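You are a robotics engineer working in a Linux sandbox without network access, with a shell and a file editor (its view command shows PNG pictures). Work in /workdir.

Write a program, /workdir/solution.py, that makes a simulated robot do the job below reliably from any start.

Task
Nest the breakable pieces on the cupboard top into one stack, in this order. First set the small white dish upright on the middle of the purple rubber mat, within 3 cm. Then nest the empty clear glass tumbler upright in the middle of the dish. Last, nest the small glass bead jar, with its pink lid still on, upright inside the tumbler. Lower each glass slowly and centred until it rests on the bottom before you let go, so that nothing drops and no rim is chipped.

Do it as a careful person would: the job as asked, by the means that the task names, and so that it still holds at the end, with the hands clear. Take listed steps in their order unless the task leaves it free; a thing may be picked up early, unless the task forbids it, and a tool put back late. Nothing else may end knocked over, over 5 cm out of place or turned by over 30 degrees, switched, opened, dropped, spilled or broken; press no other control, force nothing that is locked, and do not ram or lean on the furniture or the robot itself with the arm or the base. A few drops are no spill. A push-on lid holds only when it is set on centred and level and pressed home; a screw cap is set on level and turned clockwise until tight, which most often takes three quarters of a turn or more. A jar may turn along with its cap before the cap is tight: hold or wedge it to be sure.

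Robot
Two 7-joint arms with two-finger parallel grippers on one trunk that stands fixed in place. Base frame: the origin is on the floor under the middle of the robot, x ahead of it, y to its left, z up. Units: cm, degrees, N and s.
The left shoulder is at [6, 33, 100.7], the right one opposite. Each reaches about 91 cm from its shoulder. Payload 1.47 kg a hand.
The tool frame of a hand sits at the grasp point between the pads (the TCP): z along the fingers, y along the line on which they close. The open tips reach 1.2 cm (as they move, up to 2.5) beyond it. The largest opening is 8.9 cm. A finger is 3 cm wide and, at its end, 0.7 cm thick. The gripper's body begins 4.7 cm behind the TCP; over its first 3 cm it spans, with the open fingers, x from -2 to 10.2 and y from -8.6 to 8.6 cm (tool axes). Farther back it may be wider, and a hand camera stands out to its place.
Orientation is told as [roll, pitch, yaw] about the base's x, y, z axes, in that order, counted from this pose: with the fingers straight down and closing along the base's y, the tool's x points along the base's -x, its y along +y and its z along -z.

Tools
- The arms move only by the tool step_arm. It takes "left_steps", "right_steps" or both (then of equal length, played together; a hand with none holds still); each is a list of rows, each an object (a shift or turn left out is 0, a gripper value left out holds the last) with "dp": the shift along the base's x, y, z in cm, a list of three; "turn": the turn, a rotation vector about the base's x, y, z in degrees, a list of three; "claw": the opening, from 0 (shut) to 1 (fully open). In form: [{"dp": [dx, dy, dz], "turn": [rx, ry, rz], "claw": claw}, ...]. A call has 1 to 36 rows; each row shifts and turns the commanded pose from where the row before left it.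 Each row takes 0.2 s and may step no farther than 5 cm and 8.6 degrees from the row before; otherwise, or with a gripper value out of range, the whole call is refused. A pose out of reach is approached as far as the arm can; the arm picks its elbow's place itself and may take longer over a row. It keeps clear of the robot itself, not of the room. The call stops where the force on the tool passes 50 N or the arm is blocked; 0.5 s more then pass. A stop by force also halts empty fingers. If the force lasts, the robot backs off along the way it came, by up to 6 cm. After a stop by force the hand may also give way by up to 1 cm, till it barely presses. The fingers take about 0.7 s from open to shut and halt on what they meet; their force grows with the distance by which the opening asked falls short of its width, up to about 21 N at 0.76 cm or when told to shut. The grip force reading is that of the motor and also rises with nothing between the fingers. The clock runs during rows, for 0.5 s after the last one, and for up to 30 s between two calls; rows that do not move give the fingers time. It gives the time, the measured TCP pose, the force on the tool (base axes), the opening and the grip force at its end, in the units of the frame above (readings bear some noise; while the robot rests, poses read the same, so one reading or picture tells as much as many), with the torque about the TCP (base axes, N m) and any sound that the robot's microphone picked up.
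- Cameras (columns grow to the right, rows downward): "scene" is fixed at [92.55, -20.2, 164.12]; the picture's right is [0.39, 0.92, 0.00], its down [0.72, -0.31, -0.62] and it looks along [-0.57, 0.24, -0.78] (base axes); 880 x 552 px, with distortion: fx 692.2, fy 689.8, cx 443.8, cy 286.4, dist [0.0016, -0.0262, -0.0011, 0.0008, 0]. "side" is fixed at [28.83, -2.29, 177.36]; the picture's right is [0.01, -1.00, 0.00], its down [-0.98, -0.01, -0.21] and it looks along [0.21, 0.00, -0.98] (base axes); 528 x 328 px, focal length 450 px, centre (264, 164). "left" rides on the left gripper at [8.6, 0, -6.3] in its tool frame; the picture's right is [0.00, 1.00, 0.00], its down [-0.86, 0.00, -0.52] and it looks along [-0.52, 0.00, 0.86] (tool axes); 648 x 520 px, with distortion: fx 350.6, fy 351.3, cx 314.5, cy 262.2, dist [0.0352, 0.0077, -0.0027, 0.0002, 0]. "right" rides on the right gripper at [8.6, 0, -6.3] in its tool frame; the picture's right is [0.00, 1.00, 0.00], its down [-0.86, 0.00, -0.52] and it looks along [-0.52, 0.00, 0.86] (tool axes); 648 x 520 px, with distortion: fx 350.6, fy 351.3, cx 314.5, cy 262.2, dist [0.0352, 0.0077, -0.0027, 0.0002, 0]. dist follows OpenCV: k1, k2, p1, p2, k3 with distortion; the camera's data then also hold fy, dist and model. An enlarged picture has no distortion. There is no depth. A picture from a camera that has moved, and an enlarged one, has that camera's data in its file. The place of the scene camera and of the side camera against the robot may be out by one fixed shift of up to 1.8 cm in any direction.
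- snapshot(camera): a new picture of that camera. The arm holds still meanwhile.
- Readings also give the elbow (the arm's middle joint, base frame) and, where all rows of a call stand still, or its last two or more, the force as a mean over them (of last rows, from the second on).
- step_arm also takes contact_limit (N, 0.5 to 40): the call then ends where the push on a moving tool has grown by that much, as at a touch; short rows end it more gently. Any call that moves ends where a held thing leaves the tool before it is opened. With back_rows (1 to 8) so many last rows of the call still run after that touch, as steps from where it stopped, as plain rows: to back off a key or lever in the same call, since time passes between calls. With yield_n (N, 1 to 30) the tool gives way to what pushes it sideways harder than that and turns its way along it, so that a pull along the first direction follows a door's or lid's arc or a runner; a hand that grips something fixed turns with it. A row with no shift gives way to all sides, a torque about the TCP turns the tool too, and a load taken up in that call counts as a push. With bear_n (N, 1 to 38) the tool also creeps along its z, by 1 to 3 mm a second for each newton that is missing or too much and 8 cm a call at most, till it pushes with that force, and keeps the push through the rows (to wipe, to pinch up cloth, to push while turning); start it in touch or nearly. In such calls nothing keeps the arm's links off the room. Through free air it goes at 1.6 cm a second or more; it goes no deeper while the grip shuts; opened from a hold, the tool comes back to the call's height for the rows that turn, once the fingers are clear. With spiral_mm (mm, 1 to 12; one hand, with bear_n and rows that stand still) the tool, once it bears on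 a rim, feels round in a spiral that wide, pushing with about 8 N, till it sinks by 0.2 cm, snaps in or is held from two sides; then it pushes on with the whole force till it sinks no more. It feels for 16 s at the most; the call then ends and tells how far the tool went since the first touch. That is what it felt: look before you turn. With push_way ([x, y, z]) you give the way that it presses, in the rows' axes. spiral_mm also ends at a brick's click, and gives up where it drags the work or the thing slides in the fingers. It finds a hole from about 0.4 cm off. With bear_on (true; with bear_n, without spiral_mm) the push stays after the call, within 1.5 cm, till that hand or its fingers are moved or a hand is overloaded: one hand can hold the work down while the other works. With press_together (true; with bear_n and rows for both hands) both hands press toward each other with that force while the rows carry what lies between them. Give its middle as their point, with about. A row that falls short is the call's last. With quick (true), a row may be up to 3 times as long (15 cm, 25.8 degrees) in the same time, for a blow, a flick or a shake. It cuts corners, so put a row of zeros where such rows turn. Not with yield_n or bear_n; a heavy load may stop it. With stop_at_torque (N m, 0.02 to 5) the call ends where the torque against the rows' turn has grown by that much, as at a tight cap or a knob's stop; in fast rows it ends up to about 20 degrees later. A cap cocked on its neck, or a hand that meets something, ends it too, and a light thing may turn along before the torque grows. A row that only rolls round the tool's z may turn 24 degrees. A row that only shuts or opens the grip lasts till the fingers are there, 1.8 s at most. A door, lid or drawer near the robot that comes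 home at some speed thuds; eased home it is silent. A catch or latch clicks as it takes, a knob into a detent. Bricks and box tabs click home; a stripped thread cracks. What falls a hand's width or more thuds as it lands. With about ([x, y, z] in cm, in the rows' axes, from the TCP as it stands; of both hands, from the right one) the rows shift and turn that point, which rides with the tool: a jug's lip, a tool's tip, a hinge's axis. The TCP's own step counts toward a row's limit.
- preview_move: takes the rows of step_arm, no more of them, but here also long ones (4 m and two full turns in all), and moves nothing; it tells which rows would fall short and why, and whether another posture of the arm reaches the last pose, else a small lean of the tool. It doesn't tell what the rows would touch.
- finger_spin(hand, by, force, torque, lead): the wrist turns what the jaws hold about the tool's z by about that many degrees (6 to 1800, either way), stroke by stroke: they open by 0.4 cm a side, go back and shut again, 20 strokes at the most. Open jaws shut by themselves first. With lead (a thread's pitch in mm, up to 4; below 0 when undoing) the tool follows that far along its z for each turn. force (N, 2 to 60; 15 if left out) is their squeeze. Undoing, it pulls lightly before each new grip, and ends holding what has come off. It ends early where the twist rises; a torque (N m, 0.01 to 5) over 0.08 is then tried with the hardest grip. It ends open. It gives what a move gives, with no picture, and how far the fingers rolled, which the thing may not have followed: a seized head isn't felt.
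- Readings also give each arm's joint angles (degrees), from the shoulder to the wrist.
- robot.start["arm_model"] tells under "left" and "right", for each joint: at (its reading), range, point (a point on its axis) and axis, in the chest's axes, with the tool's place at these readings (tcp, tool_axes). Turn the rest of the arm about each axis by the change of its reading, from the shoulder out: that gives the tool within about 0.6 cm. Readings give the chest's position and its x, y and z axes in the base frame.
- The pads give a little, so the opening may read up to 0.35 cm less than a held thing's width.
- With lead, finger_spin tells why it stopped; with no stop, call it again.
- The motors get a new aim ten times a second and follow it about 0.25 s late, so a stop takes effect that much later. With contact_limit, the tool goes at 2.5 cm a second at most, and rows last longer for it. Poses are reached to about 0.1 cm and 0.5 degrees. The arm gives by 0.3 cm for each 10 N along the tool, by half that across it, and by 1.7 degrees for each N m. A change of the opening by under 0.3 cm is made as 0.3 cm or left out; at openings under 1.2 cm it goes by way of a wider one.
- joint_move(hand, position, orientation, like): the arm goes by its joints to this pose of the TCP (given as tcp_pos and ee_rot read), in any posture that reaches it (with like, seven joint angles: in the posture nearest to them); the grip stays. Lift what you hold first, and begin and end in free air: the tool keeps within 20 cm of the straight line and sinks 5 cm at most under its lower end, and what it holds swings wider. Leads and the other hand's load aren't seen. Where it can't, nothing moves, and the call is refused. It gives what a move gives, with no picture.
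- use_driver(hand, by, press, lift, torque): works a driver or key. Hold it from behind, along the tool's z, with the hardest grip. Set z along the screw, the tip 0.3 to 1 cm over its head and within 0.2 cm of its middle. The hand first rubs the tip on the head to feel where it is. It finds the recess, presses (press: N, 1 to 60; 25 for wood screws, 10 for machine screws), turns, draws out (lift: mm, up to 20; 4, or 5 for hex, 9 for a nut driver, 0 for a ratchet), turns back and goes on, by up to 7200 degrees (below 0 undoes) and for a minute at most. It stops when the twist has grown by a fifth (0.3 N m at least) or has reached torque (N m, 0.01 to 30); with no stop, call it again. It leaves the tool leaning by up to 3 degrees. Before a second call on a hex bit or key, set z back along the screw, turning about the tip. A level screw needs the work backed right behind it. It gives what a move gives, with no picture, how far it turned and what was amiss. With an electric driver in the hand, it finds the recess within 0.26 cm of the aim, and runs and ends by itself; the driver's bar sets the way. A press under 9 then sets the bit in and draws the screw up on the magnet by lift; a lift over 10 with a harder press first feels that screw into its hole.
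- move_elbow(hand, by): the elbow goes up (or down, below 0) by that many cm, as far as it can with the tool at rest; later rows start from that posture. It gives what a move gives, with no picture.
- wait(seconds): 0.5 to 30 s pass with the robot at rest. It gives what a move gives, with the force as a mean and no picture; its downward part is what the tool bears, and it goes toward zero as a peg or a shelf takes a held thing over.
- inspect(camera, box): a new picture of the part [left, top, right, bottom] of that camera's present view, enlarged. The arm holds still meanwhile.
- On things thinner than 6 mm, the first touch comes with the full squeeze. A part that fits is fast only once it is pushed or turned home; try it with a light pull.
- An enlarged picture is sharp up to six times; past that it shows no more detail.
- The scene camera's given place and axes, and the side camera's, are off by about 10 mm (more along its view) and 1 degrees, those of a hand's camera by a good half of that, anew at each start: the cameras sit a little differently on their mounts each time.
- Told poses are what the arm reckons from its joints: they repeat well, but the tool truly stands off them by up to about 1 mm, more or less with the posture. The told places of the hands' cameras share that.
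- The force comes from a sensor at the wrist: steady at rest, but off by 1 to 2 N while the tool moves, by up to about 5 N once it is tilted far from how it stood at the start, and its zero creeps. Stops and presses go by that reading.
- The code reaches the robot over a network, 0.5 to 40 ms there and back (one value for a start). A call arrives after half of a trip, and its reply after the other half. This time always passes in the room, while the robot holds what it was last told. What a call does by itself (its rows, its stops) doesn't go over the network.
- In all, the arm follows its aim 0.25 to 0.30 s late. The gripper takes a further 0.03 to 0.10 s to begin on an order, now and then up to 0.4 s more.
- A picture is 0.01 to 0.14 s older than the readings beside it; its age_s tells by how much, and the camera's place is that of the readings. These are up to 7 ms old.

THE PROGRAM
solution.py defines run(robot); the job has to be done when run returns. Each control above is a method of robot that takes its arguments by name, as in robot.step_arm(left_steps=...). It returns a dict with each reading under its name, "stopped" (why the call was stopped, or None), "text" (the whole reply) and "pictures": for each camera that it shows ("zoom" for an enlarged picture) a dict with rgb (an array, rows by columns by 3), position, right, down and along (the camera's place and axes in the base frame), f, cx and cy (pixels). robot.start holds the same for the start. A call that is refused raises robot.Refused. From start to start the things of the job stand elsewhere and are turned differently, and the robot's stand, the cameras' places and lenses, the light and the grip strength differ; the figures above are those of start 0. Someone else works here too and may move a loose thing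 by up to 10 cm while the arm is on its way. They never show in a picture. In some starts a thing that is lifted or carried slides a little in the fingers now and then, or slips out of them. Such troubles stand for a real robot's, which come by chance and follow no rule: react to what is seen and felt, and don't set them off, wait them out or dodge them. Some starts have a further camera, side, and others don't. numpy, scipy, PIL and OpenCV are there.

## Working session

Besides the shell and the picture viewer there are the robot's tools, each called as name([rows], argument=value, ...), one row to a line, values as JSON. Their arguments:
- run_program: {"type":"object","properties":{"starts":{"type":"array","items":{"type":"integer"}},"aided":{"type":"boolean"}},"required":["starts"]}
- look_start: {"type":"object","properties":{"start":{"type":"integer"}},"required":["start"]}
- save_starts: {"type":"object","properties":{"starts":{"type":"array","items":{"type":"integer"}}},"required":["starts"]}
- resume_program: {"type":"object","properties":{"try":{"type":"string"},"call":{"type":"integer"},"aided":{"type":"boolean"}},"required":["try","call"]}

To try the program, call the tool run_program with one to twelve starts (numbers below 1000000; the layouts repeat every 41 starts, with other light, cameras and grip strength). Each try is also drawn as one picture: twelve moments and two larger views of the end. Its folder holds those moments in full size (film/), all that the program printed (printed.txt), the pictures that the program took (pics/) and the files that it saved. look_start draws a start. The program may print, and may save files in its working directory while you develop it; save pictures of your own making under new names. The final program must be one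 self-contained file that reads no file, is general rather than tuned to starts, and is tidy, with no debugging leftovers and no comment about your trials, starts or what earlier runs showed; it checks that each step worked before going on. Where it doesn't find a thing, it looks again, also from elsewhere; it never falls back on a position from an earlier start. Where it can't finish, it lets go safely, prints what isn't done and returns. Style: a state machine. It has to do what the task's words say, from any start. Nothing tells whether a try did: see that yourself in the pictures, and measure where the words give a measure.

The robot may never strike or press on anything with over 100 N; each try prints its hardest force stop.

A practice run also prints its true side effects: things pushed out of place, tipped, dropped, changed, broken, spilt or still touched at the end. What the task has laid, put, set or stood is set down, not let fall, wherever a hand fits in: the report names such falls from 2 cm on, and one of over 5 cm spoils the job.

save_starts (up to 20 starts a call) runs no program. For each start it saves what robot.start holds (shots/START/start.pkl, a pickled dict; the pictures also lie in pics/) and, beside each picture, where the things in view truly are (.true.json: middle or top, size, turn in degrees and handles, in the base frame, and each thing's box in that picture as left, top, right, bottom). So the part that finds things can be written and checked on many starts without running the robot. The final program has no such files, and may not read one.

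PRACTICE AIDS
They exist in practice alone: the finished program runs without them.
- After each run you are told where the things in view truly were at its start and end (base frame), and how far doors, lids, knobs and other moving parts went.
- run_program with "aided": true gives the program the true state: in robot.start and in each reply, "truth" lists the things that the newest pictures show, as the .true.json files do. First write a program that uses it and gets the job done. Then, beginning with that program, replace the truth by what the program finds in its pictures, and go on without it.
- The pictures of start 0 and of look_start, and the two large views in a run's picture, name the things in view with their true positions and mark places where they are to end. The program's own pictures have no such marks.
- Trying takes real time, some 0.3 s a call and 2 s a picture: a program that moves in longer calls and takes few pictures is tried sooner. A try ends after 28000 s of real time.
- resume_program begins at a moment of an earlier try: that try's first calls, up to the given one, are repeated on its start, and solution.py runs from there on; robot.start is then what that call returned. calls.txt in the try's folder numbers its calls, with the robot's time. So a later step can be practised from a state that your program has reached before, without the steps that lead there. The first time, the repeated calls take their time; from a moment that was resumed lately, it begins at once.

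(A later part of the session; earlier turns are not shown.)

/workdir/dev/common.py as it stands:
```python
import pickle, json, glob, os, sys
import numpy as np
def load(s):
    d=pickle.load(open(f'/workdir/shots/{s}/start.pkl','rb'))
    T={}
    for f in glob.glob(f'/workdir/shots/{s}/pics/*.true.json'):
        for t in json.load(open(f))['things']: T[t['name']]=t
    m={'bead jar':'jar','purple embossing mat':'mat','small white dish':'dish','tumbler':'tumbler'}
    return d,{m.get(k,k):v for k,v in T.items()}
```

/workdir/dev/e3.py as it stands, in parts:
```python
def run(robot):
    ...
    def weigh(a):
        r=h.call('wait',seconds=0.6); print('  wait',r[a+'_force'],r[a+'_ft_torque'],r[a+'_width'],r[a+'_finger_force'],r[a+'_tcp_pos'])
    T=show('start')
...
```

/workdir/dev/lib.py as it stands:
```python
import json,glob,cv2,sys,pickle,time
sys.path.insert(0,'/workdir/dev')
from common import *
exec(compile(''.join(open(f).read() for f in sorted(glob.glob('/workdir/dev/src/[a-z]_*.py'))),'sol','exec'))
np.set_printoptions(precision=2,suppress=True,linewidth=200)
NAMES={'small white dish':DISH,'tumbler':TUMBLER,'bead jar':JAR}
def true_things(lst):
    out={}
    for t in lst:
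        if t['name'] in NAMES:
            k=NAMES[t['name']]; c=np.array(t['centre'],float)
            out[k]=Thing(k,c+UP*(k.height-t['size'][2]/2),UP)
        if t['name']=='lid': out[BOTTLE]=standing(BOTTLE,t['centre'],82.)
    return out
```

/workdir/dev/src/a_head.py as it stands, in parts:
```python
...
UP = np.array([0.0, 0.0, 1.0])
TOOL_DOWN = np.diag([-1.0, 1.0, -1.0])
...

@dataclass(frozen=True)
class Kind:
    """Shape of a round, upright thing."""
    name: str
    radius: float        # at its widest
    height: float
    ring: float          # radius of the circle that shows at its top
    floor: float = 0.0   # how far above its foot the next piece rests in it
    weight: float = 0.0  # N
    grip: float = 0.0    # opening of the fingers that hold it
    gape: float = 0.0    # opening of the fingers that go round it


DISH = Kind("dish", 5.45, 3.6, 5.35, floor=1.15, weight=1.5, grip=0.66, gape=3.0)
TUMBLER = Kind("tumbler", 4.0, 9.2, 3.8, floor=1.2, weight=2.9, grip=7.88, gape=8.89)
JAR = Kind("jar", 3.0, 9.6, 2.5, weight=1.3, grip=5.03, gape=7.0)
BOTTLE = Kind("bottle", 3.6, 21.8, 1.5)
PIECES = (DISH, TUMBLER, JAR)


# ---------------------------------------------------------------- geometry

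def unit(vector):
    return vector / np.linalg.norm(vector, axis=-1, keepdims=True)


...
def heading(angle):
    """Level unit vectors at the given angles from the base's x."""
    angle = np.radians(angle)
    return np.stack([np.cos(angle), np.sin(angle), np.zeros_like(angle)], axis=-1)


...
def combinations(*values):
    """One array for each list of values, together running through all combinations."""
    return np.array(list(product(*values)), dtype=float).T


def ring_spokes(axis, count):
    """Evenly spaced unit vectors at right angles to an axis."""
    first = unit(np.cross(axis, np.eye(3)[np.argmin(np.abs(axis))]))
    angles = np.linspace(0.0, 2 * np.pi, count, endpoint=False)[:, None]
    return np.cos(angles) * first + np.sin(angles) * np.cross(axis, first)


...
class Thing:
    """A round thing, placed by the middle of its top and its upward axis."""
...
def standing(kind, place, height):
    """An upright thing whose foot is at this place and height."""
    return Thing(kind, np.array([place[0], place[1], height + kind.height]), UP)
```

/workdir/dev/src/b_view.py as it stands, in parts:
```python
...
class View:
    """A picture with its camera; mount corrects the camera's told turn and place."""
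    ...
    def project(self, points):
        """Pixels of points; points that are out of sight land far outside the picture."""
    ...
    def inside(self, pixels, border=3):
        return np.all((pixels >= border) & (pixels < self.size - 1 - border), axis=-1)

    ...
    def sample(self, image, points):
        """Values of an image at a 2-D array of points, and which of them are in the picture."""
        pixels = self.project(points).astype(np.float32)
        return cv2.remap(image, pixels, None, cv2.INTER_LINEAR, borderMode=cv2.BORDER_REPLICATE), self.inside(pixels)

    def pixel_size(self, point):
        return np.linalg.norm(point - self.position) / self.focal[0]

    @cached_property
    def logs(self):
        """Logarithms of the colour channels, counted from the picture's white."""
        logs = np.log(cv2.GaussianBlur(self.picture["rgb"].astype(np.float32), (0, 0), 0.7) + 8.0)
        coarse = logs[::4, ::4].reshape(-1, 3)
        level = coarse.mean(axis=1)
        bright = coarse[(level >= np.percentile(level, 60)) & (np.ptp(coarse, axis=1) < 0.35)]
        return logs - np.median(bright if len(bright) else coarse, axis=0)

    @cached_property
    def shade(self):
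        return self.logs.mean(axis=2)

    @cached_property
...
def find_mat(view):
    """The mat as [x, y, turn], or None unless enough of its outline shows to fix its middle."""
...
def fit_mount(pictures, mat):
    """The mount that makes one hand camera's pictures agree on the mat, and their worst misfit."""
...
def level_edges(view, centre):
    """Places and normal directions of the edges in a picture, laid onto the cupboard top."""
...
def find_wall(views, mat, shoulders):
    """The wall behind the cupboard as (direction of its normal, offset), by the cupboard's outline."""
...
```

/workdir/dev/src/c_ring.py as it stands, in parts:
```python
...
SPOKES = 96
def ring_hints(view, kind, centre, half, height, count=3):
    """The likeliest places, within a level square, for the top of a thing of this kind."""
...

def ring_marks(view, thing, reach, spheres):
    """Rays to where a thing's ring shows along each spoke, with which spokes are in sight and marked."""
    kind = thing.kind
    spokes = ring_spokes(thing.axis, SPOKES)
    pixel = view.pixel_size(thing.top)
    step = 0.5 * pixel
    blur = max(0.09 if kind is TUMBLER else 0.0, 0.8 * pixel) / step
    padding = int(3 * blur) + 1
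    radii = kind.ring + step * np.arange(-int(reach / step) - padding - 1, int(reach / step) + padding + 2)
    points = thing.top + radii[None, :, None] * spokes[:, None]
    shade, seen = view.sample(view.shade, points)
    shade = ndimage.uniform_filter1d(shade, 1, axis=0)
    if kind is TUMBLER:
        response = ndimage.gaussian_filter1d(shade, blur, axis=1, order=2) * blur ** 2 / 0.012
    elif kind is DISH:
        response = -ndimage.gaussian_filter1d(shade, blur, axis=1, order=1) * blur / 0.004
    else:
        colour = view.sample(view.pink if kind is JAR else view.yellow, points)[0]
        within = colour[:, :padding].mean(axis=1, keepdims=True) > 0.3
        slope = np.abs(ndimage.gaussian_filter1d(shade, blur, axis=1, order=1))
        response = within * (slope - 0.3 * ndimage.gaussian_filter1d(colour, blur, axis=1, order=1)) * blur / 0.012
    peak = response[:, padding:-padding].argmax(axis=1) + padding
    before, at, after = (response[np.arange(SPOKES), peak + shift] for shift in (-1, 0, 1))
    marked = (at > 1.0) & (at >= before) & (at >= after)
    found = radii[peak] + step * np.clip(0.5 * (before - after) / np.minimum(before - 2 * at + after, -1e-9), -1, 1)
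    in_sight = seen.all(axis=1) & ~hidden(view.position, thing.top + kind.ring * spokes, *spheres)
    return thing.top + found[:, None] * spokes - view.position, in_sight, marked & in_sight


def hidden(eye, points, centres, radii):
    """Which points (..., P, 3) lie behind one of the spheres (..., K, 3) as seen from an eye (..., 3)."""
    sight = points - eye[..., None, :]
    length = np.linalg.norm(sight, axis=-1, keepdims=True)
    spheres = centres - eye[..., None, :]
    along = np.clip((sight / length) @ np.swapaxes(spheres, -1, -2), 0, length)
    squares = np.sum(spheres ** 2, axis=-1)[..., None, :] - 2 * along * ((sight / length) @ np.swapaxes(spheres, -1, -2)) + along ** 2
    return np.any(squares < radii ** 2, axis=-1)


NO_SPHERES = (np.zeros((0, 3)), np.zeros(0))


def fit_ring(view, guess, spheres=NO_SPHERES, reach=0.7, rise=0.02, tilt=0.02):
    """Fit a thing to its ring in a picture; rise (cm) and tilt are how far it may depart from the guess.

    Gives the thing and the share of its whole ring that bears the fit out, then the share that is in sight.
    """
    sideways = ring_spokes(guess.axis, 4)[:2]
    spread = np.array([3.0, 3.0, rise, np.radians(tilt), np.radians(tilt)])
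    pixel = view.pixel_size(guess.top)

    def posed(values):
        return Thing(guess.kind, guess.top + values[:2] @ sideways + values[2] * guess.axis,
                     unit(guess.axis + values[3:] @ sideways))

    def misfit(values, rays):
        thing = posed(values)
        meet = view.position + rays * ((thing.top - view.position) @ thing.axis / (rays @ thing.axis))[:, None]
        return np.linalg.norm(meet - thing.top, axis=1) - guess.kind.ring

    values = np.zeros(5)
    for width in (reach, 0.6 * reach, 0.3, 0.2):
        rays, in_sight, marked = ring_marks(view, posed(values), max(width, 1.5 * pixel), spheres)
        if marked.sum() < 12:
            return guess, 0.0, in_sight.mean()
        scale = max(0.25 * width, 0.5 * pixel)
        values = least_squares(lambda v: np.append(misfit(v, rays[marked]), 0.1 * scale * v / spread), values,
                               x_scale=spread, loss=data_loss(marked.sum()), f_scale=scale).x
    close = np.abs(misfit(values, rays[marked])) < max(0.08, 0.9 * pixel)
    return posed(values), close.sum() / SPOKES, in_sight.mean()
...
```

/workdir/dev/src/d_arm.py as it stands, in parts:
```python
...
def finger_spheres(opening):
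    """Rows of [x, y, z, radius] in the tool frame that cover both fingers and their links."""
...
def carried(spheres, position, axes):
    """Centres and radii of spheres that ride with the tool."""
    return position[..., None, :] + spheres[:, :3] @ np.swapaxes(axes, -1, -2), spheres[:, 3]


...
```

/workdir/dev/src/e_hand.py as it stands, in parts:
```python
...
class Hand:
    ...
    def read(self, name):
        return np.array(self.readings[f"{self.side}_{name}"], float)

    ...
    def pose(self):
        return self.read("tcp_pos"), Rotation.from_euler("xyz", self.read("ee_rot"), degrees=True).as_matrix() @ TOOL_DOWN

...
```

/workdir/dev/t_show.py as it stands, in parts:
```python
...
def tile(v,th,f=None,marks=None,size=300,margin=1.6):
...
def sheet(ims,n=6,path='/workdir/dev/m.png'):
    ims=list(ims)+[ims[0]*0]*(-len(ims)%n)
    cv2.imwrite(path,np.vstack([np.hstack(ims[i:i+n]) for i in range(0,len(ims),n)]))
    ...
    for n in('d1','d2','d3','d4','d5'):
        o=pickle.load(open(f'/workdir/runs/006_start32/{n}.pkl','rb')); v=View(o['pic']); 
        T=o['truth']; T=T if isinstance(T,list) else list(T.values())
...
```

```bash
cd /workdir && sed -i 's/Kind("dish", 5.45, 3.6, 5.35,/Kind("dish", 5.55, 3.55, 5.53,/; s/Kind("tumbler", 4.0, 9.2, 3.8,/Kind("tumbler", 4.0, 9.25, 3.88,/' dev/src/a_head.py && sed -i '/shade = ndimage.uniform_filter1d(shade, 1, axis=0)/d' dev/src/c_ring.py && cat > dev/t_cal.py <<'EOF'
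from lib import *
for use in ('cab','cabd','cabds'):
  E={}
  for s in (6,17,21,29,31):
    out,pics,wall=pickle.load(open(f'/workdir/runs/008_start{s}/survey.pkl','rb'))
    d,T=load(s)
    for side in('left','right'):
        P=[o for o in out if o[0]==side]
        m0=find_mat(View(P[0][2])); t0=time.time()
        mount,mat,mis=fit_mount([o[2] for o in P if o[1] in use]+([pics[side]] if 's' in use else []),m0)
        print(s,side,np.degrees(mount[:3]),mount[3:],'mat',mat[:2]-T['mat']['centre'][:2],'mis %.3f'%mis,'t %.1f'%(time.time()-t0))
        for o in P:
            v=View(o[2],mount); line=f'    {o[1]} '
            for k,th in true_things(o[3]).items():
                g=standing(k,th.top,82.)
                f,sup,sight=fit_ring(v,Thing(k,g.top+[.3,-.2,0],UP))
                if sight>.7 and sup>.3: E.setdefault(k.name,[]).append([np.linalg.norm((f.top-g.top)[:2]),sup/sight])
                if sight>.3: line+=f'| {k.name} {(f.top-g.top)[:2]} {sup:.2f}/{sight:.2f} d{np.linalg.norm(v.position-g.top):.0f} '
            #print(line)
  for k,e in E.items(): print(use,k,len(e),np.mean(e,0),np.max(e,0),np.min(e,0))
EOF
cd dev && python t_cal.py
```

```text
6 left [ 0.22  0.22 -0.18] [0.03 0.01 0.5 ] mat [0.08 0.05] mis 0.010 t 0.1
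6 right [-0.26  0.32 -0.08] [-0.09  0.2   0.86] mat [-0.04 -0.09] mis 0.009 t 0.1
17 left [ 0.09  0.03 -0.45] [-0.24 -0.27  0.53] mat [ 0.02 -0.12] mis 0.009 t 0.1
17 right [ 0.42  0.01 -0.41] [0.3  0.38 0.94] mat [-0.01  0.11] mis 0.019 t 0.1
21 left [ 0.11  0.26 -0.54] [0.1  0.28 0.3 ] mat [-0.14  0.03] mis 0.015 t 0.1
21 right [-0.21  0.43  0.22] [-0.22 -0.17  0.02] mat [0.02 0.03] mis 0.012 t 0.1
29 left [0.01 0.09 0.61] [-0.09  0.09  1.33] mat [-0.02  0.05] mis 0.018 t 0.1
29 right [ 0.2   0.18 -0.41] [ 0.13  0.21 -0.3 ] mat [-0.04 -0.13] mis 0.009 t 0.1
31 left [ 0.18  0.12 -0.14] [ 0.16 -0.14  0.23] mat [0.13 0.02] mis 0.012 t 0.1
31 right [-0.16 -0.17  0.06] [ 0.25 -0.25 -0.25] mat [-0.09  0.21] mis 0.010 t 0.1
cab dish 24 [0.16 0.79] [0.31 1.  ] [0.04 0.56]
cab tumbler 24 [0.19 0.9 ] [0.43 1.  ] [0.03 0.36]
cab jar 17 [0.25 0.81] [0.53 0.97] [0.02 0.36]
cab bottle 2 [0.28 0.83] [0.29 0.85] [0.27 0.81]
6 left [ 0.27  0.18 -0.12] [0.05 0.04 0.5 ] mat [0.08 0.06] mis 0.025 t 0.1
6 right [-0.18  0.28  0.1 ] [-0.09  0.25  0.87] mat [-0.05 -0.08] mis 0.020 t 0.1
17 left [ 0.17  0.1  -0.54] [-0.28 -0.22  0.52] mat [ 0.01 -0.13] mis 0.011 t 0.1
17 right [ 0.19 -0.04 -0.1 ] [0.3  0.22 0.91] mat [-0.02  0.13] mis 0.028 t 0.1
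21 left [ 0.07  0.23 -0.4 ] [0.11 0.26 0.3 ] mat [-0.12  0.04] mis 0.014 t 0.1
21 right [-0.31  0.47  0.06] [-0.24 -0.24  0.02] mat [0.01 0.03] mis 0.015 t 0.1
29 left [0.01 0.07 0.56] [-0.06  0.09  1.32] mat [-0.03  0.05] mis 0.041 t 0.1
29 right [ 0.1   0.11 -0.48] [ 0.17  0.13 -0.3 ] mat [-0.03 -0.13] mis 0.010 t 0.1
31 left [ 0.12  0.12 -0.08] [ 0.16 -0.17  0.23] mat [0.13 0.02] mis 0.013 t 0.1
31 right [-0.2 -0.2  0.3] [ 0.24 -0.28 -0.26] mat [-0.1   0.21] mis 0.014 t 0.1
cabd dish 24 [0.14 0.79] [0.31 1.  ] [0.02 0.57]
cabd tumbler 24 [0.16 0.9 ] [0.37 1.  ] [0.05 0.38]
cabd jar 17 [0.21 0.81] [0.48 0.97] [0.05 0.36]
cabd bottle 2 [0.31 0.83] [0.32 0.84] [0.3  0.82]
6 left [ 0.28  0.16 -0.09] [0.06 0.05 0.49] mat [0.09 0.07] mis 0.025 t 0.1
6 right [-0.27  0.28  0.17] [-0.09  0.2   0.87] mat [-0.07 -0.08] mis 0.022 t 0.1
17 left [ 0.2   0.32 -0.3 ] [-0.43 -0.24  0.55] mat [ 0.07 -0.12] mis 0.036 t 0.1
17 right [ 0.19 -0.04 -0.1 ] [0.3  0.22 0.91] mat [-0.02  0.13] mis 0.028 t 0.1
21 left [ 0.08  0.23 -0.39] [0.1  0.27 0.29] mat [-0.12  0.05] mis 0.016 t 0.1
21 right [-0.31  0.47  0.06] [-0.24 -0.24  0.02] mat [0.01 0.03] mis 0.015 t 0.1
29 left [-0.15  0.2   0.51] [-0.12  0.    1.33] mat [-0.06  0.06] mis 0.051 t 0.1
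29 right [ 0.33  0.05 -0.54] [ 0.26  0.3  -0.34] mat [-0.05 -0.18] mis 0.039 t 0.1
31 left [ 0.25  0.17 -0.04] [ 0.12 -0.08  0.23] mat [0.13 0.02] mis 0.031 t 0.1
31 right [-0.11 -0.22  0.22] [ 0.28 -0.22 -0.27] mat [-0.09  0.2 ] mis 0.026 t 0.1
cabds dish 24 [0.16 0.79] [0.45 1.  ] [0.05 0.55]
cabds tumbler 24 [0.18 0.9 ] [0.39 1.  ] [0.04 0.41]
cabds jar 17 [0.23 0.82] [0.43 0.97] [0.07 0.36]
cabds bottle 2 [0.31 0.83] [0.32 0.84] [0.3  0.82]
```

```bash
cd /workdir && cat > dev/t_wall2.py <<'EOF'
from lib import *
import matplotlib
matplotlib.use('Agg')
import matplotlib.pyplot as plt
fig,ax=plt.subplots(5,2,figsize=(16,11))
for i,(s,ang,off) in enumerate(((6,45,80),(17,45,80),(21,45,70),(29,0,70),(31,45,85))):
    out,pics,wall=pickle.load(open(f'/workdir/runs/008_start{s}/survey.pkl','rb'))
    for j,side in enumerate(('left','right')):
        P=[o for o in out if o[0]==side]
        mount,mat,mis=fit_mount([o[2] for o in P if o[1]!='d'],find_mat(View(P[0][2])))
        vs=[View(o[2],mount) for o in P]; t0=time.time()
        w=find_wall(vs,mat,np.array([[6,33,100],[6,-33,100.]]))
        p=np.append(mat[:2],0)+heading(float(ang))*(off-heading(float(ang))[:2]@mat[:2])
        print(s,side,w,'err',w[1]-p@heading(w[0]),time.time()-t0)
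        for v,o in zip(vs,P):
            pts,nr=level_edges(v,mat); k=np.abs((nr-ang+90)%180-90)<15
            d=pts[k]@heading(float(ang))-off; t=pts[k]@heading(ang-90.)
            d=np.where(d<-25,d+40,d); m=(d>-15)&(d<5)
            ax[i,j].plot(t[m],d[m],'.',ms=1.5,label=o[1])
        ax[i,j].grid(); ax[i,j].set_ylim(-15,5)
ax[0,0].legend(markerscale=6); plt.tight_layout(); plt.savefig('m.png',dpi=90)
EOF
cd dev && python t_wall2.py
```

```text
Traceback (most recent call last):
  File "/workdir/dev/t_wall2.py", line 2, in <module>
    import matplotlib
ModuleNotFoundError: No module named 'matplotlib'
```

```bash
cd /workdir && python - <<'EOF'
s=open('dev/t_wall2.py').read()
s=s.replace("import matplotlib\nmatplotlib.use('Agg')\nimport matplotlib.pyplot as plt\nfig,ax=plt.subplots(5,2,figsize=(16,11))\n","""img=np.full((5*200,2*700,3),255,np.uint8)
for i in range(5):
    for d in (-10,0): cv2.line(img,(0,i*200+int((5-d)*10)),(1400,i*200+int((5-d)*10)),(190,190,190),1)
    cv2.line(img,(0,i*200),(1400,i*200),(0,0,0),2)
""")
s=s.replace("ax[i,j].plot(t[m],d[m],'.',ms=1.5,label=o[1])","img[(i*200+(5-d[m])*10).astype(int),(j*700+np.clip((t[m]+20)*6,0,699)).astype(int)]=dict(c=(0,0,255),a=(0,160,0),b=(255,0,0),d=(0,0,0))[o[1]]")
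s=s.replace("        ax[i,j].grid(); ax[i,j].set_ylim(-15,5)\n","").replace("ax[0,0].legend(markerscale=6); plt.tight_layout(); plt.savefig('m.png',dpi=90)","cv2.imwrite('m.png',cv2.erode(img,np.ones((2,2))))")
open('dev/t_wall2.py','w').write(s)
EOF
cd dev && python t_wall2.py
```

```text
6 left (46.0, np.float64(80.2933117437191)) err 0.9314620030274767 0.4404292106628418
6 right (45.0, np.float64(80.74478868684034)) err 0.7447886868403373 0.45354342460632324
17 left (44.0, np.float64(80.65456757651316)) err 0.15282045413431433 0.403118371963501
17 right (44.0, np.float64(81.2934094560582)) err 0.7948610610158511 0.45071983337402344
21 left (45.0, np.float64(71.06588961462178)) err 1.0658896146217813 0.40583324432373047
21 right (44.0, np.float64(71.69946427564821)) err 1.1833142431531485 0.4757504463195801
29 left (0.0, np.float64(69.67744848582376)) err -0.32255151417624006 0.40893006324768066
29 right (0.0, np.float64(71.16113799809756)) err 1.1611379980975585 0.39391350746154785
31 left (45.0, np.float64(85.71725158905413)) err 0.7172515890541291 0.4407529830932617
31 right (46.0, np.float64(85.62612366688712)) err 1.1968729047978286 0.41134214401245117
```

View /workdir/dev/m.png

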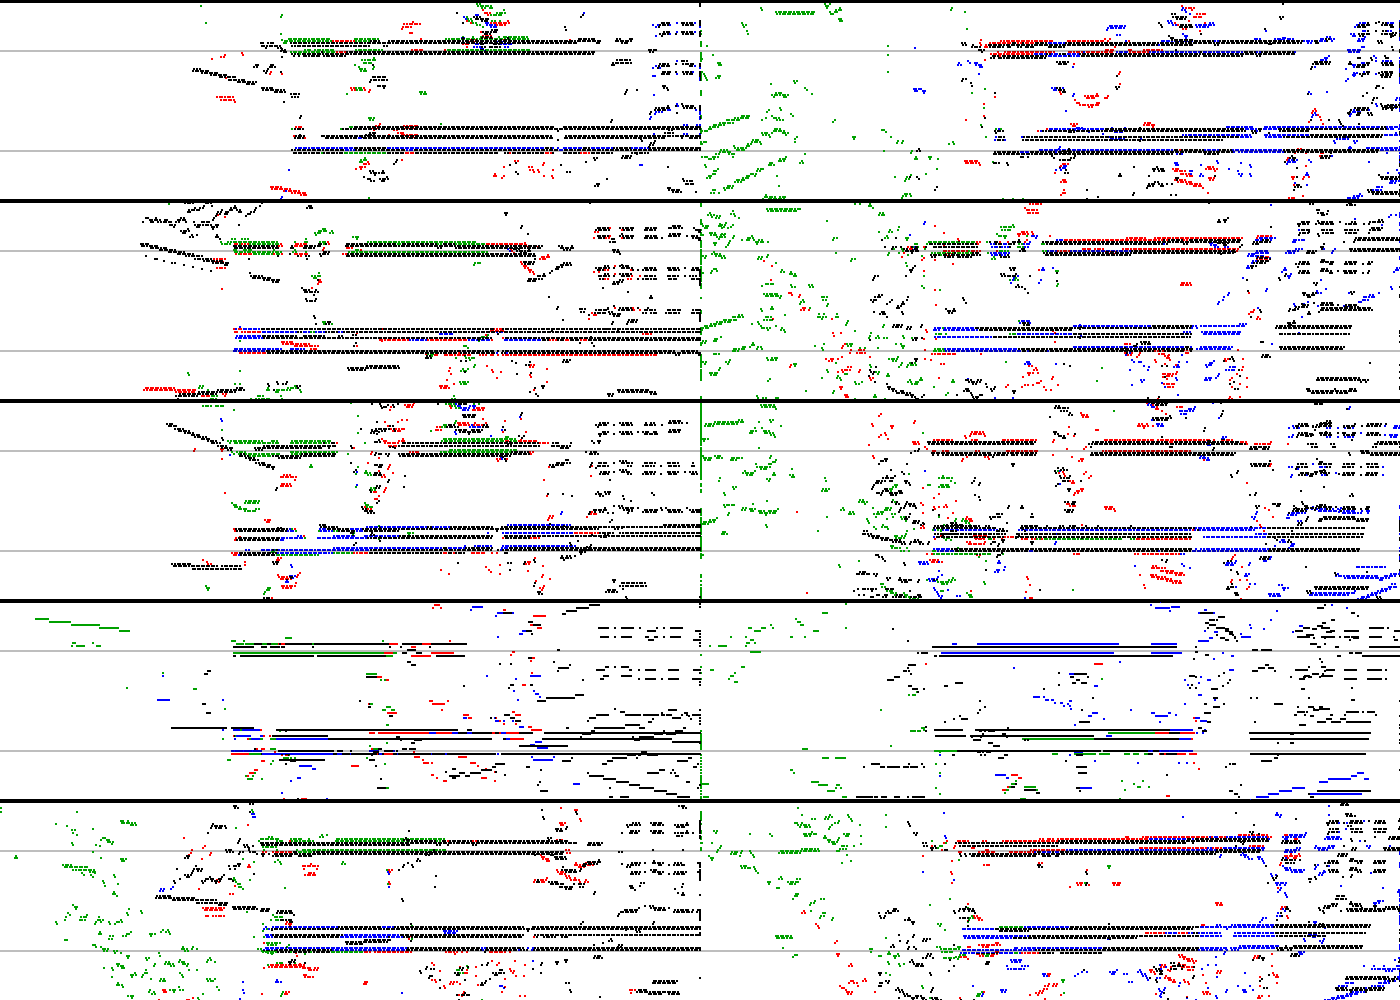

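```bash
cd /workdir && cat >> dev/src/b_view.py <<'EOF'
def refine_wall(views, mat, wall):
    """The wall, set onto the dark seam that runs between it and the cupboard top."""
    points, normals = (np.concatenate(parts) for parts in zip(*[level_edges(view, mat) for view in views]))
    points = points[np.abs((normals - wall[0]) % 360 - 180) < 20]
    middle, normal = np.append(mat[:2], 0.0), heading(wall[0])
    pivot = middle + (wall[1] - middle @ normal) * normal
    turns, shifts = combinations(np.arange(-3.0, 3.1, 0.25), np.arange(-3.5, 3.0, 0.1))
    directions = heading(wall[0] + turns)
    offsets = directions @ pivot + shifts
    votes = np.sum(np.abs(points @ directions.T - offsets) < 0.25, axis=0)
    return (wall[0] + turns[votes.argmax()], offsets[votes.argmax()] + 0.25) if votes.max() > 80 else wall


EOF
cat > dev/t_close.py <<'EOF'
from t_show import *
ims=[]
for n in('d2','d3','d4','d5','t1','t2','t3','t4','t5','t6','j1','j2','j3','j4','j5','j6','j7'):
    o=pickle.load(open(f'/workdir/runs/006_start32/{n}.pkl','rb')); v=View(o['pic']); 
    T=o['truth']; T=T if isinstance(T,list) else list(T.values())
    TT=true_things(T); side=min(('left','right'),key=lambda s:np.linalg.norm(o['state'][s+'_tcp_pos']-v.position))
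    st=o['state']; pose=np.array(st[side+'_tcp_pos']),Rotation.from_euler('xyz',st[side+'_ee_rot'],degrees=True).as_matrix()@TOOL_DOWN
    sp=carried(finger_spheres(st[side+'_width'])+[0,0,0,.1],*pose)
    im=o['pic']['rgb'][:,:,::-1].copy()
    for k,g in TT.items():
        if k is BOTTLE or not v.inside(v.project(g.top),-100): continue
        f,sup,sight=fit_ring(v,g,sp,rise=1.0,tilt=3 if np.linalg.norm(g.top-pose[0])<7 else .02)
        if sight<.2: continue
        print(n,k.name,f.top-g.top,'tilt %.1f'%f.tilt,'%.2f/%.2f'%(sup,sight),'d%.0f'%np.linalg.norm(g.top-v.position))
        rays,ins,marked=ring_marks(v,f,.25,sp)
        for q in v.project((v.position+rays)[marked]): cv2.circle(im,tuple(np.round(q).astype(int)),2,(0,0,255),-1)
    cv2.putText(im,n,(5,30),0,1,(0,255,0),2)
    if n not in('d2','t1'): ims.append(cv2.resize(im,None,fx=.58,fy=.58,interpolation=cv2.INTER_AREA))
sheet(ims,5)
EOF
cd dev && python t_close.py
```

```text
d2 dish [-0.03  0.47 -0.37] tilt 0.0 0.71/0.92 d18
d3 dish [-0.91 -0.17  0.04] tilt 1.9 0.50/0.72 d13
d4 dish [-0.66 -0.08 -0.01] tilt 0.4 0.47/0.72 d13
d5 dish [-0.43 -0.53 -0.02] tilt 0.4 0.52/0.73 d13
t1 dish [-0.92 -0.62 -1.02] tilt 0.0 0.65/0.75 d35
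t1 tumbler [-0.84 -0.64 -1.66] tilt 0.0 1.00/1.00 d23
t1 jar [0. 0. 0.] tilt 0.0 0.00/0.57 d30
t2 dish [-0.68 -0.9  -0.54] tilt 0.0 0.65/1.00 d33
t2 tumbler [-0.88 -1.01 -0.98] tilt 2.8 0.95/1.00 d14
t3 tumbler [ 0.25 -0.19  0.08] tilt 4.8 0.45/0.60 d10
t4 dish [-0.3  -0.69 -0.2 ] tilt 0.0 0.39/0.79 d34
t4 tumbler [ 0.13 -0.53  0.31] tilt 1.6 0.32/0.45 d10
t5 dish [-0.33 -0.36  0.8 ] tilt 0.0 0.39/1.00 d18
t5 tumbler [ 0.35 -0.14  0.73] tilt 5.1 0.28/0.44 d10
t6 dish [-0.88 -1.15 -0.9 ] tilt 0.0 0.78/1.00 d20
t6 tumbler [-0.97 -1.06 -0.89] tilt 1.8 0.77/1.00 d14
j1 dish [-0.31 -0.19 -0.85] tilt 0.0 0.55/0.77 d35
j1 tumbler [-0.31 -0.12 -0.54] tilt 0.0 0.46/0.53 d30
j1 jar [-0.22 -0.11 -0.13] tilt 0.0 1.00/1.00 d23
j2 dish [-0.68 -0.15 -0.64] tilt 0.0 0.48/0.62 d31
j2 jar [0.53 0.29 0.36] tilt 12.7 0.73/1.00 d14
j3 dish [-0.57 -0.18 -0.41] tilt 0.0 0.26/0.28 d29
j3 jar [0.48 0.39 0.1 ] tilt 11.0 0.67/1.00 d11
j4 dish [-0.39 -0.39 -0.46] tilt 0.0 0.74/1.00 d36
j4 tumbler [-0.01 -0.3  -0.06] tilt 0.0 0.78/1.00 d32
j4 jar [0.68 0.63 0.33] tilt 10.3 0.52/0.89 d11
j5 dish [-0.2  -0.34 -0.22] tilt 0.0 0.65/1.00 d27
j5 tumbler [-0.25 -0.19 -0.28] tilt 0.0 0.58/1.00 d20
j5 jar [-0.3  -0.09 -0.1 ] tilt 1.1 0.74/0.89 d11
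j6 dish [-0.28 -0.21 -0.14] tilt 0.0 0.68/1.00 d18
j6 tumbler [-0.32 -0.08 -0.4 ] tilt 3.0 0.46/0.70 d13
j6 jar [-0.31 -0.1  -0.11] tilt 1.3 0.70/0.88 d11
j7 dish [-0.21 -0.31 -0.2 ] tilt 0.0 0.61/1.00 d27
j7 tumbler [-0.28 -0.2  -0.26] tilt 0.0 0.83/1.00 d20
j7 jar [1.03 0.47 2.47] tilt 0.0 0.43/1.00 d19
```

View /workdir/dev/m.png

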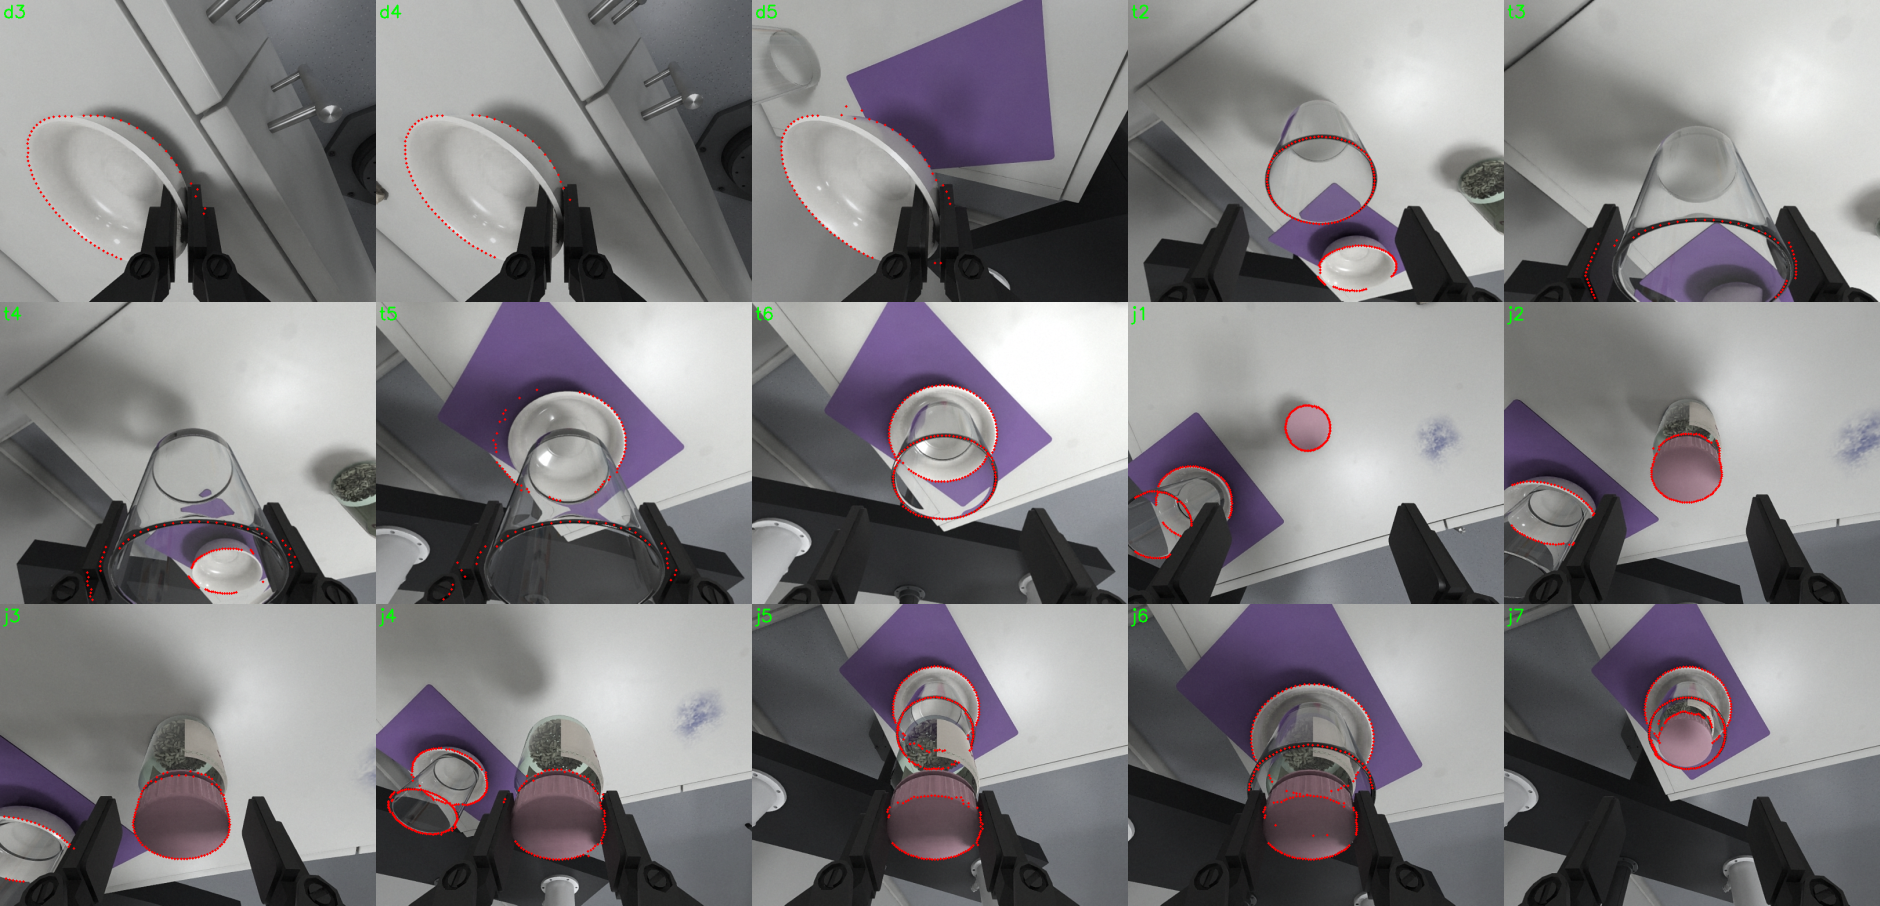

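```bash
cd /workdir && python - <<'EOF'
s=open('dev/src/a_head.py').read()
a=s.index("@dataclass(frozen=True)"); b=s.index("PIECES =")
s=s[:a]+'''@dataclass(frozen=True)
class Kind:
    """Shape of a round, upright thing."""
    name: str
    radius: float        # at its widest
    height: float
    circles: tuple       # (radius, depth under the top) of the circles that outline its top part
    floor: float = 0.0   # how far above its foot the next piece rests in it
    weight: float = 0.0  # N
    grip: float = 0.0    # opening of the fingers that hold it
    gape: float = 0.0    # opening of the fingers that go round it

    @property
    def ring(self):
        return self.circles[0][0]


DISH = Kind("dish", 5.55, 3.55, ((5.53, 0.0), (5.05, 1.2), (4.4, 2.3)), floor=1.1, weight=1.5, grip=0.66, gape=3.0)
TUMBLER = Kind("tumbler", 4.0, 9.25, ((3.86, 0.0),), floor=1.2, weight=2.9, grip=7.88, gape=8.89)
JAR = Kind("jar", 3.0, 9.65, ((2.5, 0.0), (2.52, 1.45)), weight=1.3, grip=5.03, gape=7.0)
BOTTLE = Kind("bottle", 3.6, 21.8, ((1.5, 0.0), (1.5, 1.5)))
'''+s[b:]
open('dev/src/a_head.py','w').write(s)

s=open('dev/src/c_ring.py').read()
a=s.index("def ring_marks")
s=s[:a]+'''def hidden(eye, points, centres, radii):
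    """Which points (..., P, 3) lie behind one of the spheres (..., K, 3) as seen from an eye (..., 3)."""
    sight = points - eye[..., None, :]
    length = np.linalg.norm(sight, axis=-1, keepdims=True)
    spheres = centres - eye[..., None, :]
    ahead = (sight / length) @ np.swapaxes(spheres, -1, -2)
    along = np.clip(ahead, 0, length)
    return np.any(np.sum(spheres ** 2, axis=-1)[..., None, :] - 2 * along * ahead + along ** 2 < radii ** 2, axis=-1)


def outline(eye, thing):
    """Spokes round a thing, and for each the radius and the depth of the circle that an eye sees outermost."""
    spokes = ring_spokes(thing.axis, SPOKES)
    circles = np.array(thing.kind.circles)
    above, toward = (eye - thing.top) @ thing.axis, spokes @ (eye - thing.top)
    shrink = above / (above + circles[:, 1])
    radius, depth = circles[np.argmax(toward[:, None] * (1 - shrink) + shrink * circles[:, 0], axis=1)].T
    return spokes, radius, depth


def edge_response(view, kind, points, blur):
    """How much each point, of rows that run outward across an outline, looks like it; 1 is just enough."""
    def slope(image):
        return ndimage.gaussian_filter1d(view.sample(image, points)[0], blur, axis=1, order=1) * blur

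    if kind is DISH:
        return -slope(view.light) / 0.004
    if kind is TUMBLER:
        shade = ndimage.gaussian_filter1d(view.sample(view.shade, points)[0], 0.7 * blur, axis=1)
        flank = round(3 * blur)
        return (np.minimum(np.roll(shade, flank, axis=1), np.roll(shade, -flank, axis=1)) - shade) / 0.03
    fading = -slope(view.pink if kind is JAR else view.yellow)
    return (fading + np.abs(slope(view.shade)) * np.clip(fading / 0.03, 0, 1)) / 0.05


def outline_marks(view, thing, reach, spheres):
    """Where a thing's outline shows within reach of where it should: rays, and each one's circle.

    Also gives the share of the outline that is in sight.
    """
    spokes, radius, depth = outline(view.position, thing)
    expected = thing.top + radius[:, None] * spokes - depth[:, None] * thing.axis
    step = 0.5 * view.pixel_size(thing.top)
    blur = max(0.09 / step if thing.kind is TUMBLER else 0.0, 1.6)
    padding = round(3 * blur) + 2
    offsets = step * np.arange(-int(reach / step) - padding, int(reach / step) + padding + 1)
    points = expected[:, None] + offsets[:, None] * spokes[:, None]
    response = edge_response(view, thing.kind, points, blur)
    peak = response[:, padding:-padding].argmax(axis=1) + padding
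    before, at, after = (response[np.arange(SPOKES), peak + shift] for shift in (-1, 0, 1))
    found = offsets[peak] + step * np.clip(0.5 * (before - after) / np.minimum(before - 2 * at + after, -1e-9), -1, 1)
    in_sight = view.inside(view.project(points)).all(axis=1) & ~hidden(view.position, expected, *spheres)
    marked = in_sight & (at > 1.0) & (at >= before) & (at >= after)
    rays = expected + found[:, None] * spokes - view.position
    return (rays[marked], radius[marked], depth[marked]), in_sight.mean()


def forgiving_loss(count):
    """A loss that forgives outliers among the first residuals and keeps the others square."""
    def loss(squares):
        return np.where(np.arange(len(squares)) < count, [np.log1p(squares), 1 / (1 + squares), -1 / (1 + squares) ** 2],
                        [squares, np.ones_like(squares), np.zeros_like(squares)])
    return loss


@dataclass
class Sighting:
    thing: Thing
    support: float    # the share of the outline that bears the fit out
    in_sight: float   # the share of the outline that could

    @property
    def sure(self):
        return self.support >= max(0.28, 0.55 * self.in_sight)


def fit_outline(view, guess, spheres, reach=0.8, rise=0.02, tilt=0.02):
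    """Fit a thing to its outline in a picture; rise (cm) and tilt are how far it may depart from the guess."""
    sideways = ring_spokes(guess.axis, 4)[:2]
    spread = np.array([3.0, 3.0, rise, np.radians(tilt), np.radians(tilt)])
    pixel = view.pixel_size(guess.top)

    def posed(values):
        return Thing(guess.kind, guess.top + values[:2] @ sideways + values[2] * guess.axis,
                     unit(guess.axis + values[3:] @ sideways))

    def misfit(values, rays, radius, depth):
        thing = posed(values)
        centres = thing.top - depth[:, None] * thing.axis - view.position
        return np.linalg.norm(rays * (centres @ thing.axis / (rays @ thing.axis))[:, None] - centres, axis=1) - radius

    values = np.zeros(5)
    for width in (reach, 0.6 * reach, 0.3, 0.2):
        marks, in_sight = outline_marks(view, posed(values), max(width, 2.0 * pixel), spheres)
        if len(marks[0]) < 12:
            return Sighting(guess, 0.0, in_sight)
        scale = max(0.25 * width, 0.5 * pixel)
        values = least_squares(lambda v: np.append(misfit(v, *marks), scale * v / spread), values,
                               x_scale=spread, loss=forgiving_loss(len(marks[0])), f_scale=scale).x
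    return Sighting(posed(values), np.sum(np.abs(misfit(values, *marks)) < max(0.08, 0.9 * pixel)) / SPOKES, in_sight)


'''
open('dev/src/c_ring.py','w').write(s)
s=open('dev/src/b_view.py').read()
s=s.replace('''    @cached_property
    def tints(self):''','''    @cached_property
    def light(self):
        return np.exp(self.shade)

    @cached_property
    def tints(self):''')
open('dev/src/b_view.py','w').write(s)
EOF
cat > dev/t_find.py <<'EOF'
from lib import *
NO=(np.zeros((0,3)),np.zeros(0))
R={}
for s in (6,17,21,29,31):
    out,pics,wall=pickle.load(open(f'/workdir/runs/008_start{s}/survey.pkl','rb'))
    TT={}
    for o in out: TT.update(true_things(o[3]))
    for side in('left','right'):
        P=[o for o in out if o[0]==side]
        mount,mat,mis=fit_mount([o[2] for o in P if o[1]!='d'],find_mat(View(P[0][2])))
        print(s,side,refine_wall([View(o[2],mount) for o in P],mat,wall))
        for o in P:
            v=View(o[2],mount); sp=carried(finger_spheres(8.89)+[0,0,0,.1],*o[4])
            for k in PIECES+(BOTTLE,):
                t0=time.time()
                H=ring_hints(v,k,mat,65,82+k.height)
                S=[fit_outline(v,Thing(k,h,UP),sp) for h in H]
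                if k not in TT: print('  ?',k.name,[(x.thing.top,x.support) for x in S]); continue
                g=standing(k,TT[k].top,82.); tr=fit_outline(v,g,sp)
                good=[x for x in S if np.linalg.norm(x.thing.top-g.top)<1]; bad=[x for x in S if np.linalg.norm(x.thing.top-g.top)>=1]
                if tr.in_sight>.7: R.setdefault(k.name,[]).append([max([x.support/x.in_sight for x in good],default=0),tr.support/tr.in_sight,np.linalg.norm(tr.thing.top-g.top),time.time()-t0])
                R.setdefault(k.name+' false',[]).append([max([x.support for x in bad],default=0)])
for k,e in R.items():
    e=np.array(e); print(k); 
    for c in e.T[:3]: print('    ',np.sort(c)[-12:] if 'false' in k else c)
    if e.shape[1]>1: print('t',e[:,3].mean())
EOF
cd dev && python t_find.py
```

```text
6 left (np.float64(45.25), np.float64(79.79665889640825))
  ? bottle []
  ? bottle []
  ? bottle []
  ? bottle [(array([ 91.88,  -5.65, 103.8 ]), 0.0)]
6 right (np.float64(45.0), np.float64(79.95391844077658))
  ? bottle []
  ? bottle []
  ? bottle [(array([ 72.51,   2.02, 103.8 ]), np.float64(0.14583333333333334))]
  ? bottle [(array([101.8 , -21.07, 103.8 ]), np.float64(0.15625)), (array([ 92.53, -11.98, 103.8 ]), np.float64(0.09375))]
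17 left (np.float64(44.75), np.float64(80.05758737073165))
17 right (np.float64(45.25), np.float64(79.901409104609))
21 left (np.float64(45.0), np.float64(69.87503035560195))
21 right (np.float64(45.0), np.float64(69.97503035560196))
29 left (np.float64(0.0), np.float64(69.8380309811942))
29 right (np.float64(0.0), np.float64(69.8380309811942))
31 left (np.float64(45.0), np.float64(85.14233373283416))
  ? bottle []
  ? bottle []
  ? bottle []
  ? bottle [(array([ 91.74,   1.07, 103.8 ]), np.float64(0.20833333333333334))]
31 right (np.float64(45.0), np.float64(85.13728759735181))
  ? bottle []
  ? bottle []
  ? bottle [(array([ 67.26,  12.09, 103.8 ]), np.float64(0.10416666666666667))]
  ? bottle [(array([109.9 ,  -0.89, 103.81]), np.float64(0.7604166666666666)), (array([105.98, -13.71, 103.8 ]), np.float64(0.16666666666666666)), (array([ 96.01,  -4.19, 103.8 ]), 0.0)]
dish
     [0.72 0.89 0.54 0.84 0.89 0.7  1.   0.6  0.   0.62 0.   0.86 0.83 0.7  1.   0.93 0.   0.69 0.64 0.66 0.87 0.   0.61 0.  ]
     [0.72 0.89 0.54 0.84 0.89 0.7  1.   0.6  0.89 0.62 0.99 0.86 0.84 0.72 0.99 0.93 0.8  0.69 0.64 0.64 0.87 0.82 0.61 0.99]
     [0.14 0.21 0.19 0.13 0.06 0.05 0.06 0.29 0.17 0.33 0.19 0.24 0.13 0.3  0.12 0.11 0.16 0.08 0.24 0.23 0.23 0.17 0.3  0.26]
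t 0.13276344537734985
dish false
     [0.24 0.25 0.25 0.26 0.26 0.27 0.29 0.3  0.3  0.3  0.31 0.31]
tumbler
     [0.83 1.   0.91 0.85 0.94 1.   1.   0.98 0.92 0.83 0.73 0.84 0.98 0.9  0.62 0.99 1.   0.75 0.97 0.76 0.68 0.94]
     [0.83 1.   0.9  0.85 0.94 1.   1.   0.98 0.92 0.83 0.73 0.84 0.98 0.9  0.62 0.99 1.   0.71 0.97 0.76 0.68 0.94]
     [0.2  0.19 0.2  0.23 0.24 0.19 0.19 0.26 0.2  0.23 0.11 0.1  0.06 0.14 0.22 0.24 0.03 0.05 0.03 0.45 0.38 0.31]
t 0.10619485378265381
tumbler false
     [0.41 0.42 0.44 0.44 0.46 0.52 0.52 0.53 0.53 0.54 0.58 0.69]
jar false
     [0.   0.   0.   0.   0.   0.   0.   0.   0.   0.   0.   0.17]
jar
     [0.82 0.72 0.65 0.65 0.79 0.66 0.53 0.84 0.79 0.89 0.   0.86 0.72 0.74 0.52 0.75]
     [0.82 0.72 0.65 0.65 0.7  0.66 0.53 0.84 0.79 0.89 0.28 0.86 0.73 0.74 0.65 0.75]
     [0.25 0.12 0.29 0.49 0.16 0.33 0.36 0.07 0.4  0.09 0.17 0.3  0.1  0.42 0.43 0.22]
t 0.06886492669582367
bottle false
     [0.   0.   0.   0.   0.   0.   0.   0.   0.11 0.2  0.22 0.33]
bottle
     [0.88 0.97]
     [0.88 0.99]
     [0.47 0.43]
t 0.0895378589630127
```

```bash
cd /workdir && cat > dev/t_find2.py <<'EOF'
from t_show import *
ims=[]
def marks(v,th,sp): return v.position+outline_marks(v,th,.3,sp)[0][0]
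def lab(im,t): cv2.putText(im,t,(3,16),0,.5,(0,120,0),2); return im
for s in (6,17,21,29,31):
    out,pics,wall=pickle.load(open(f'/workdir/runs/008_start{s}/survey.pkl','rb'))
    TT={}
    for o in out: TT.update(true_things(o[3]))
    for side in('left','right'):
        P=[o for o in out if o[0]==side]
        mount,mat,mis=fit_mount([o[2] for o in P if o[1]!='d'],find_mat(View(P[0][2])))
        for o in P:
            v=View(o[2],mount); sp=carried(finger_spheres(8.89)+[0,0,0,.1],*o[4])
            for k in PIECES:
                H=ring_hints(v,k,mat,65,82+k.height)
                S=[fit_outline(v,Thing(k,h,UP),sp) for h in H]
                g=standing(k,TT[k].top,82.); tr=fit_outline(v,g,sp)
                good=[x for x in S if np.linalg.norm(x.thing.top-g.top)<1]; bad=[x for x in S if np.linalg.norm(x.thing.top-g.top)>=1]
                if tr.in_sight>.7 and (not good or tr.support/tr.in_sight<.66): ims.append(lab(tile(v,tr.thing,None,marks(v,tr.thing,sp),200,2),f'{k.name} {len(good)} {tr.support:.2f}'))
                for x in bad:
                    if x.support>.45: ims.append(lab(tile(v,x.thing,None,marks(v,x.thing,sp),200,2),f'false {k.name} {x.support:.2f}'))
sheet(ims,8)
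EOF
cd dev && python t_find2.py
```

```text
(no output)
```

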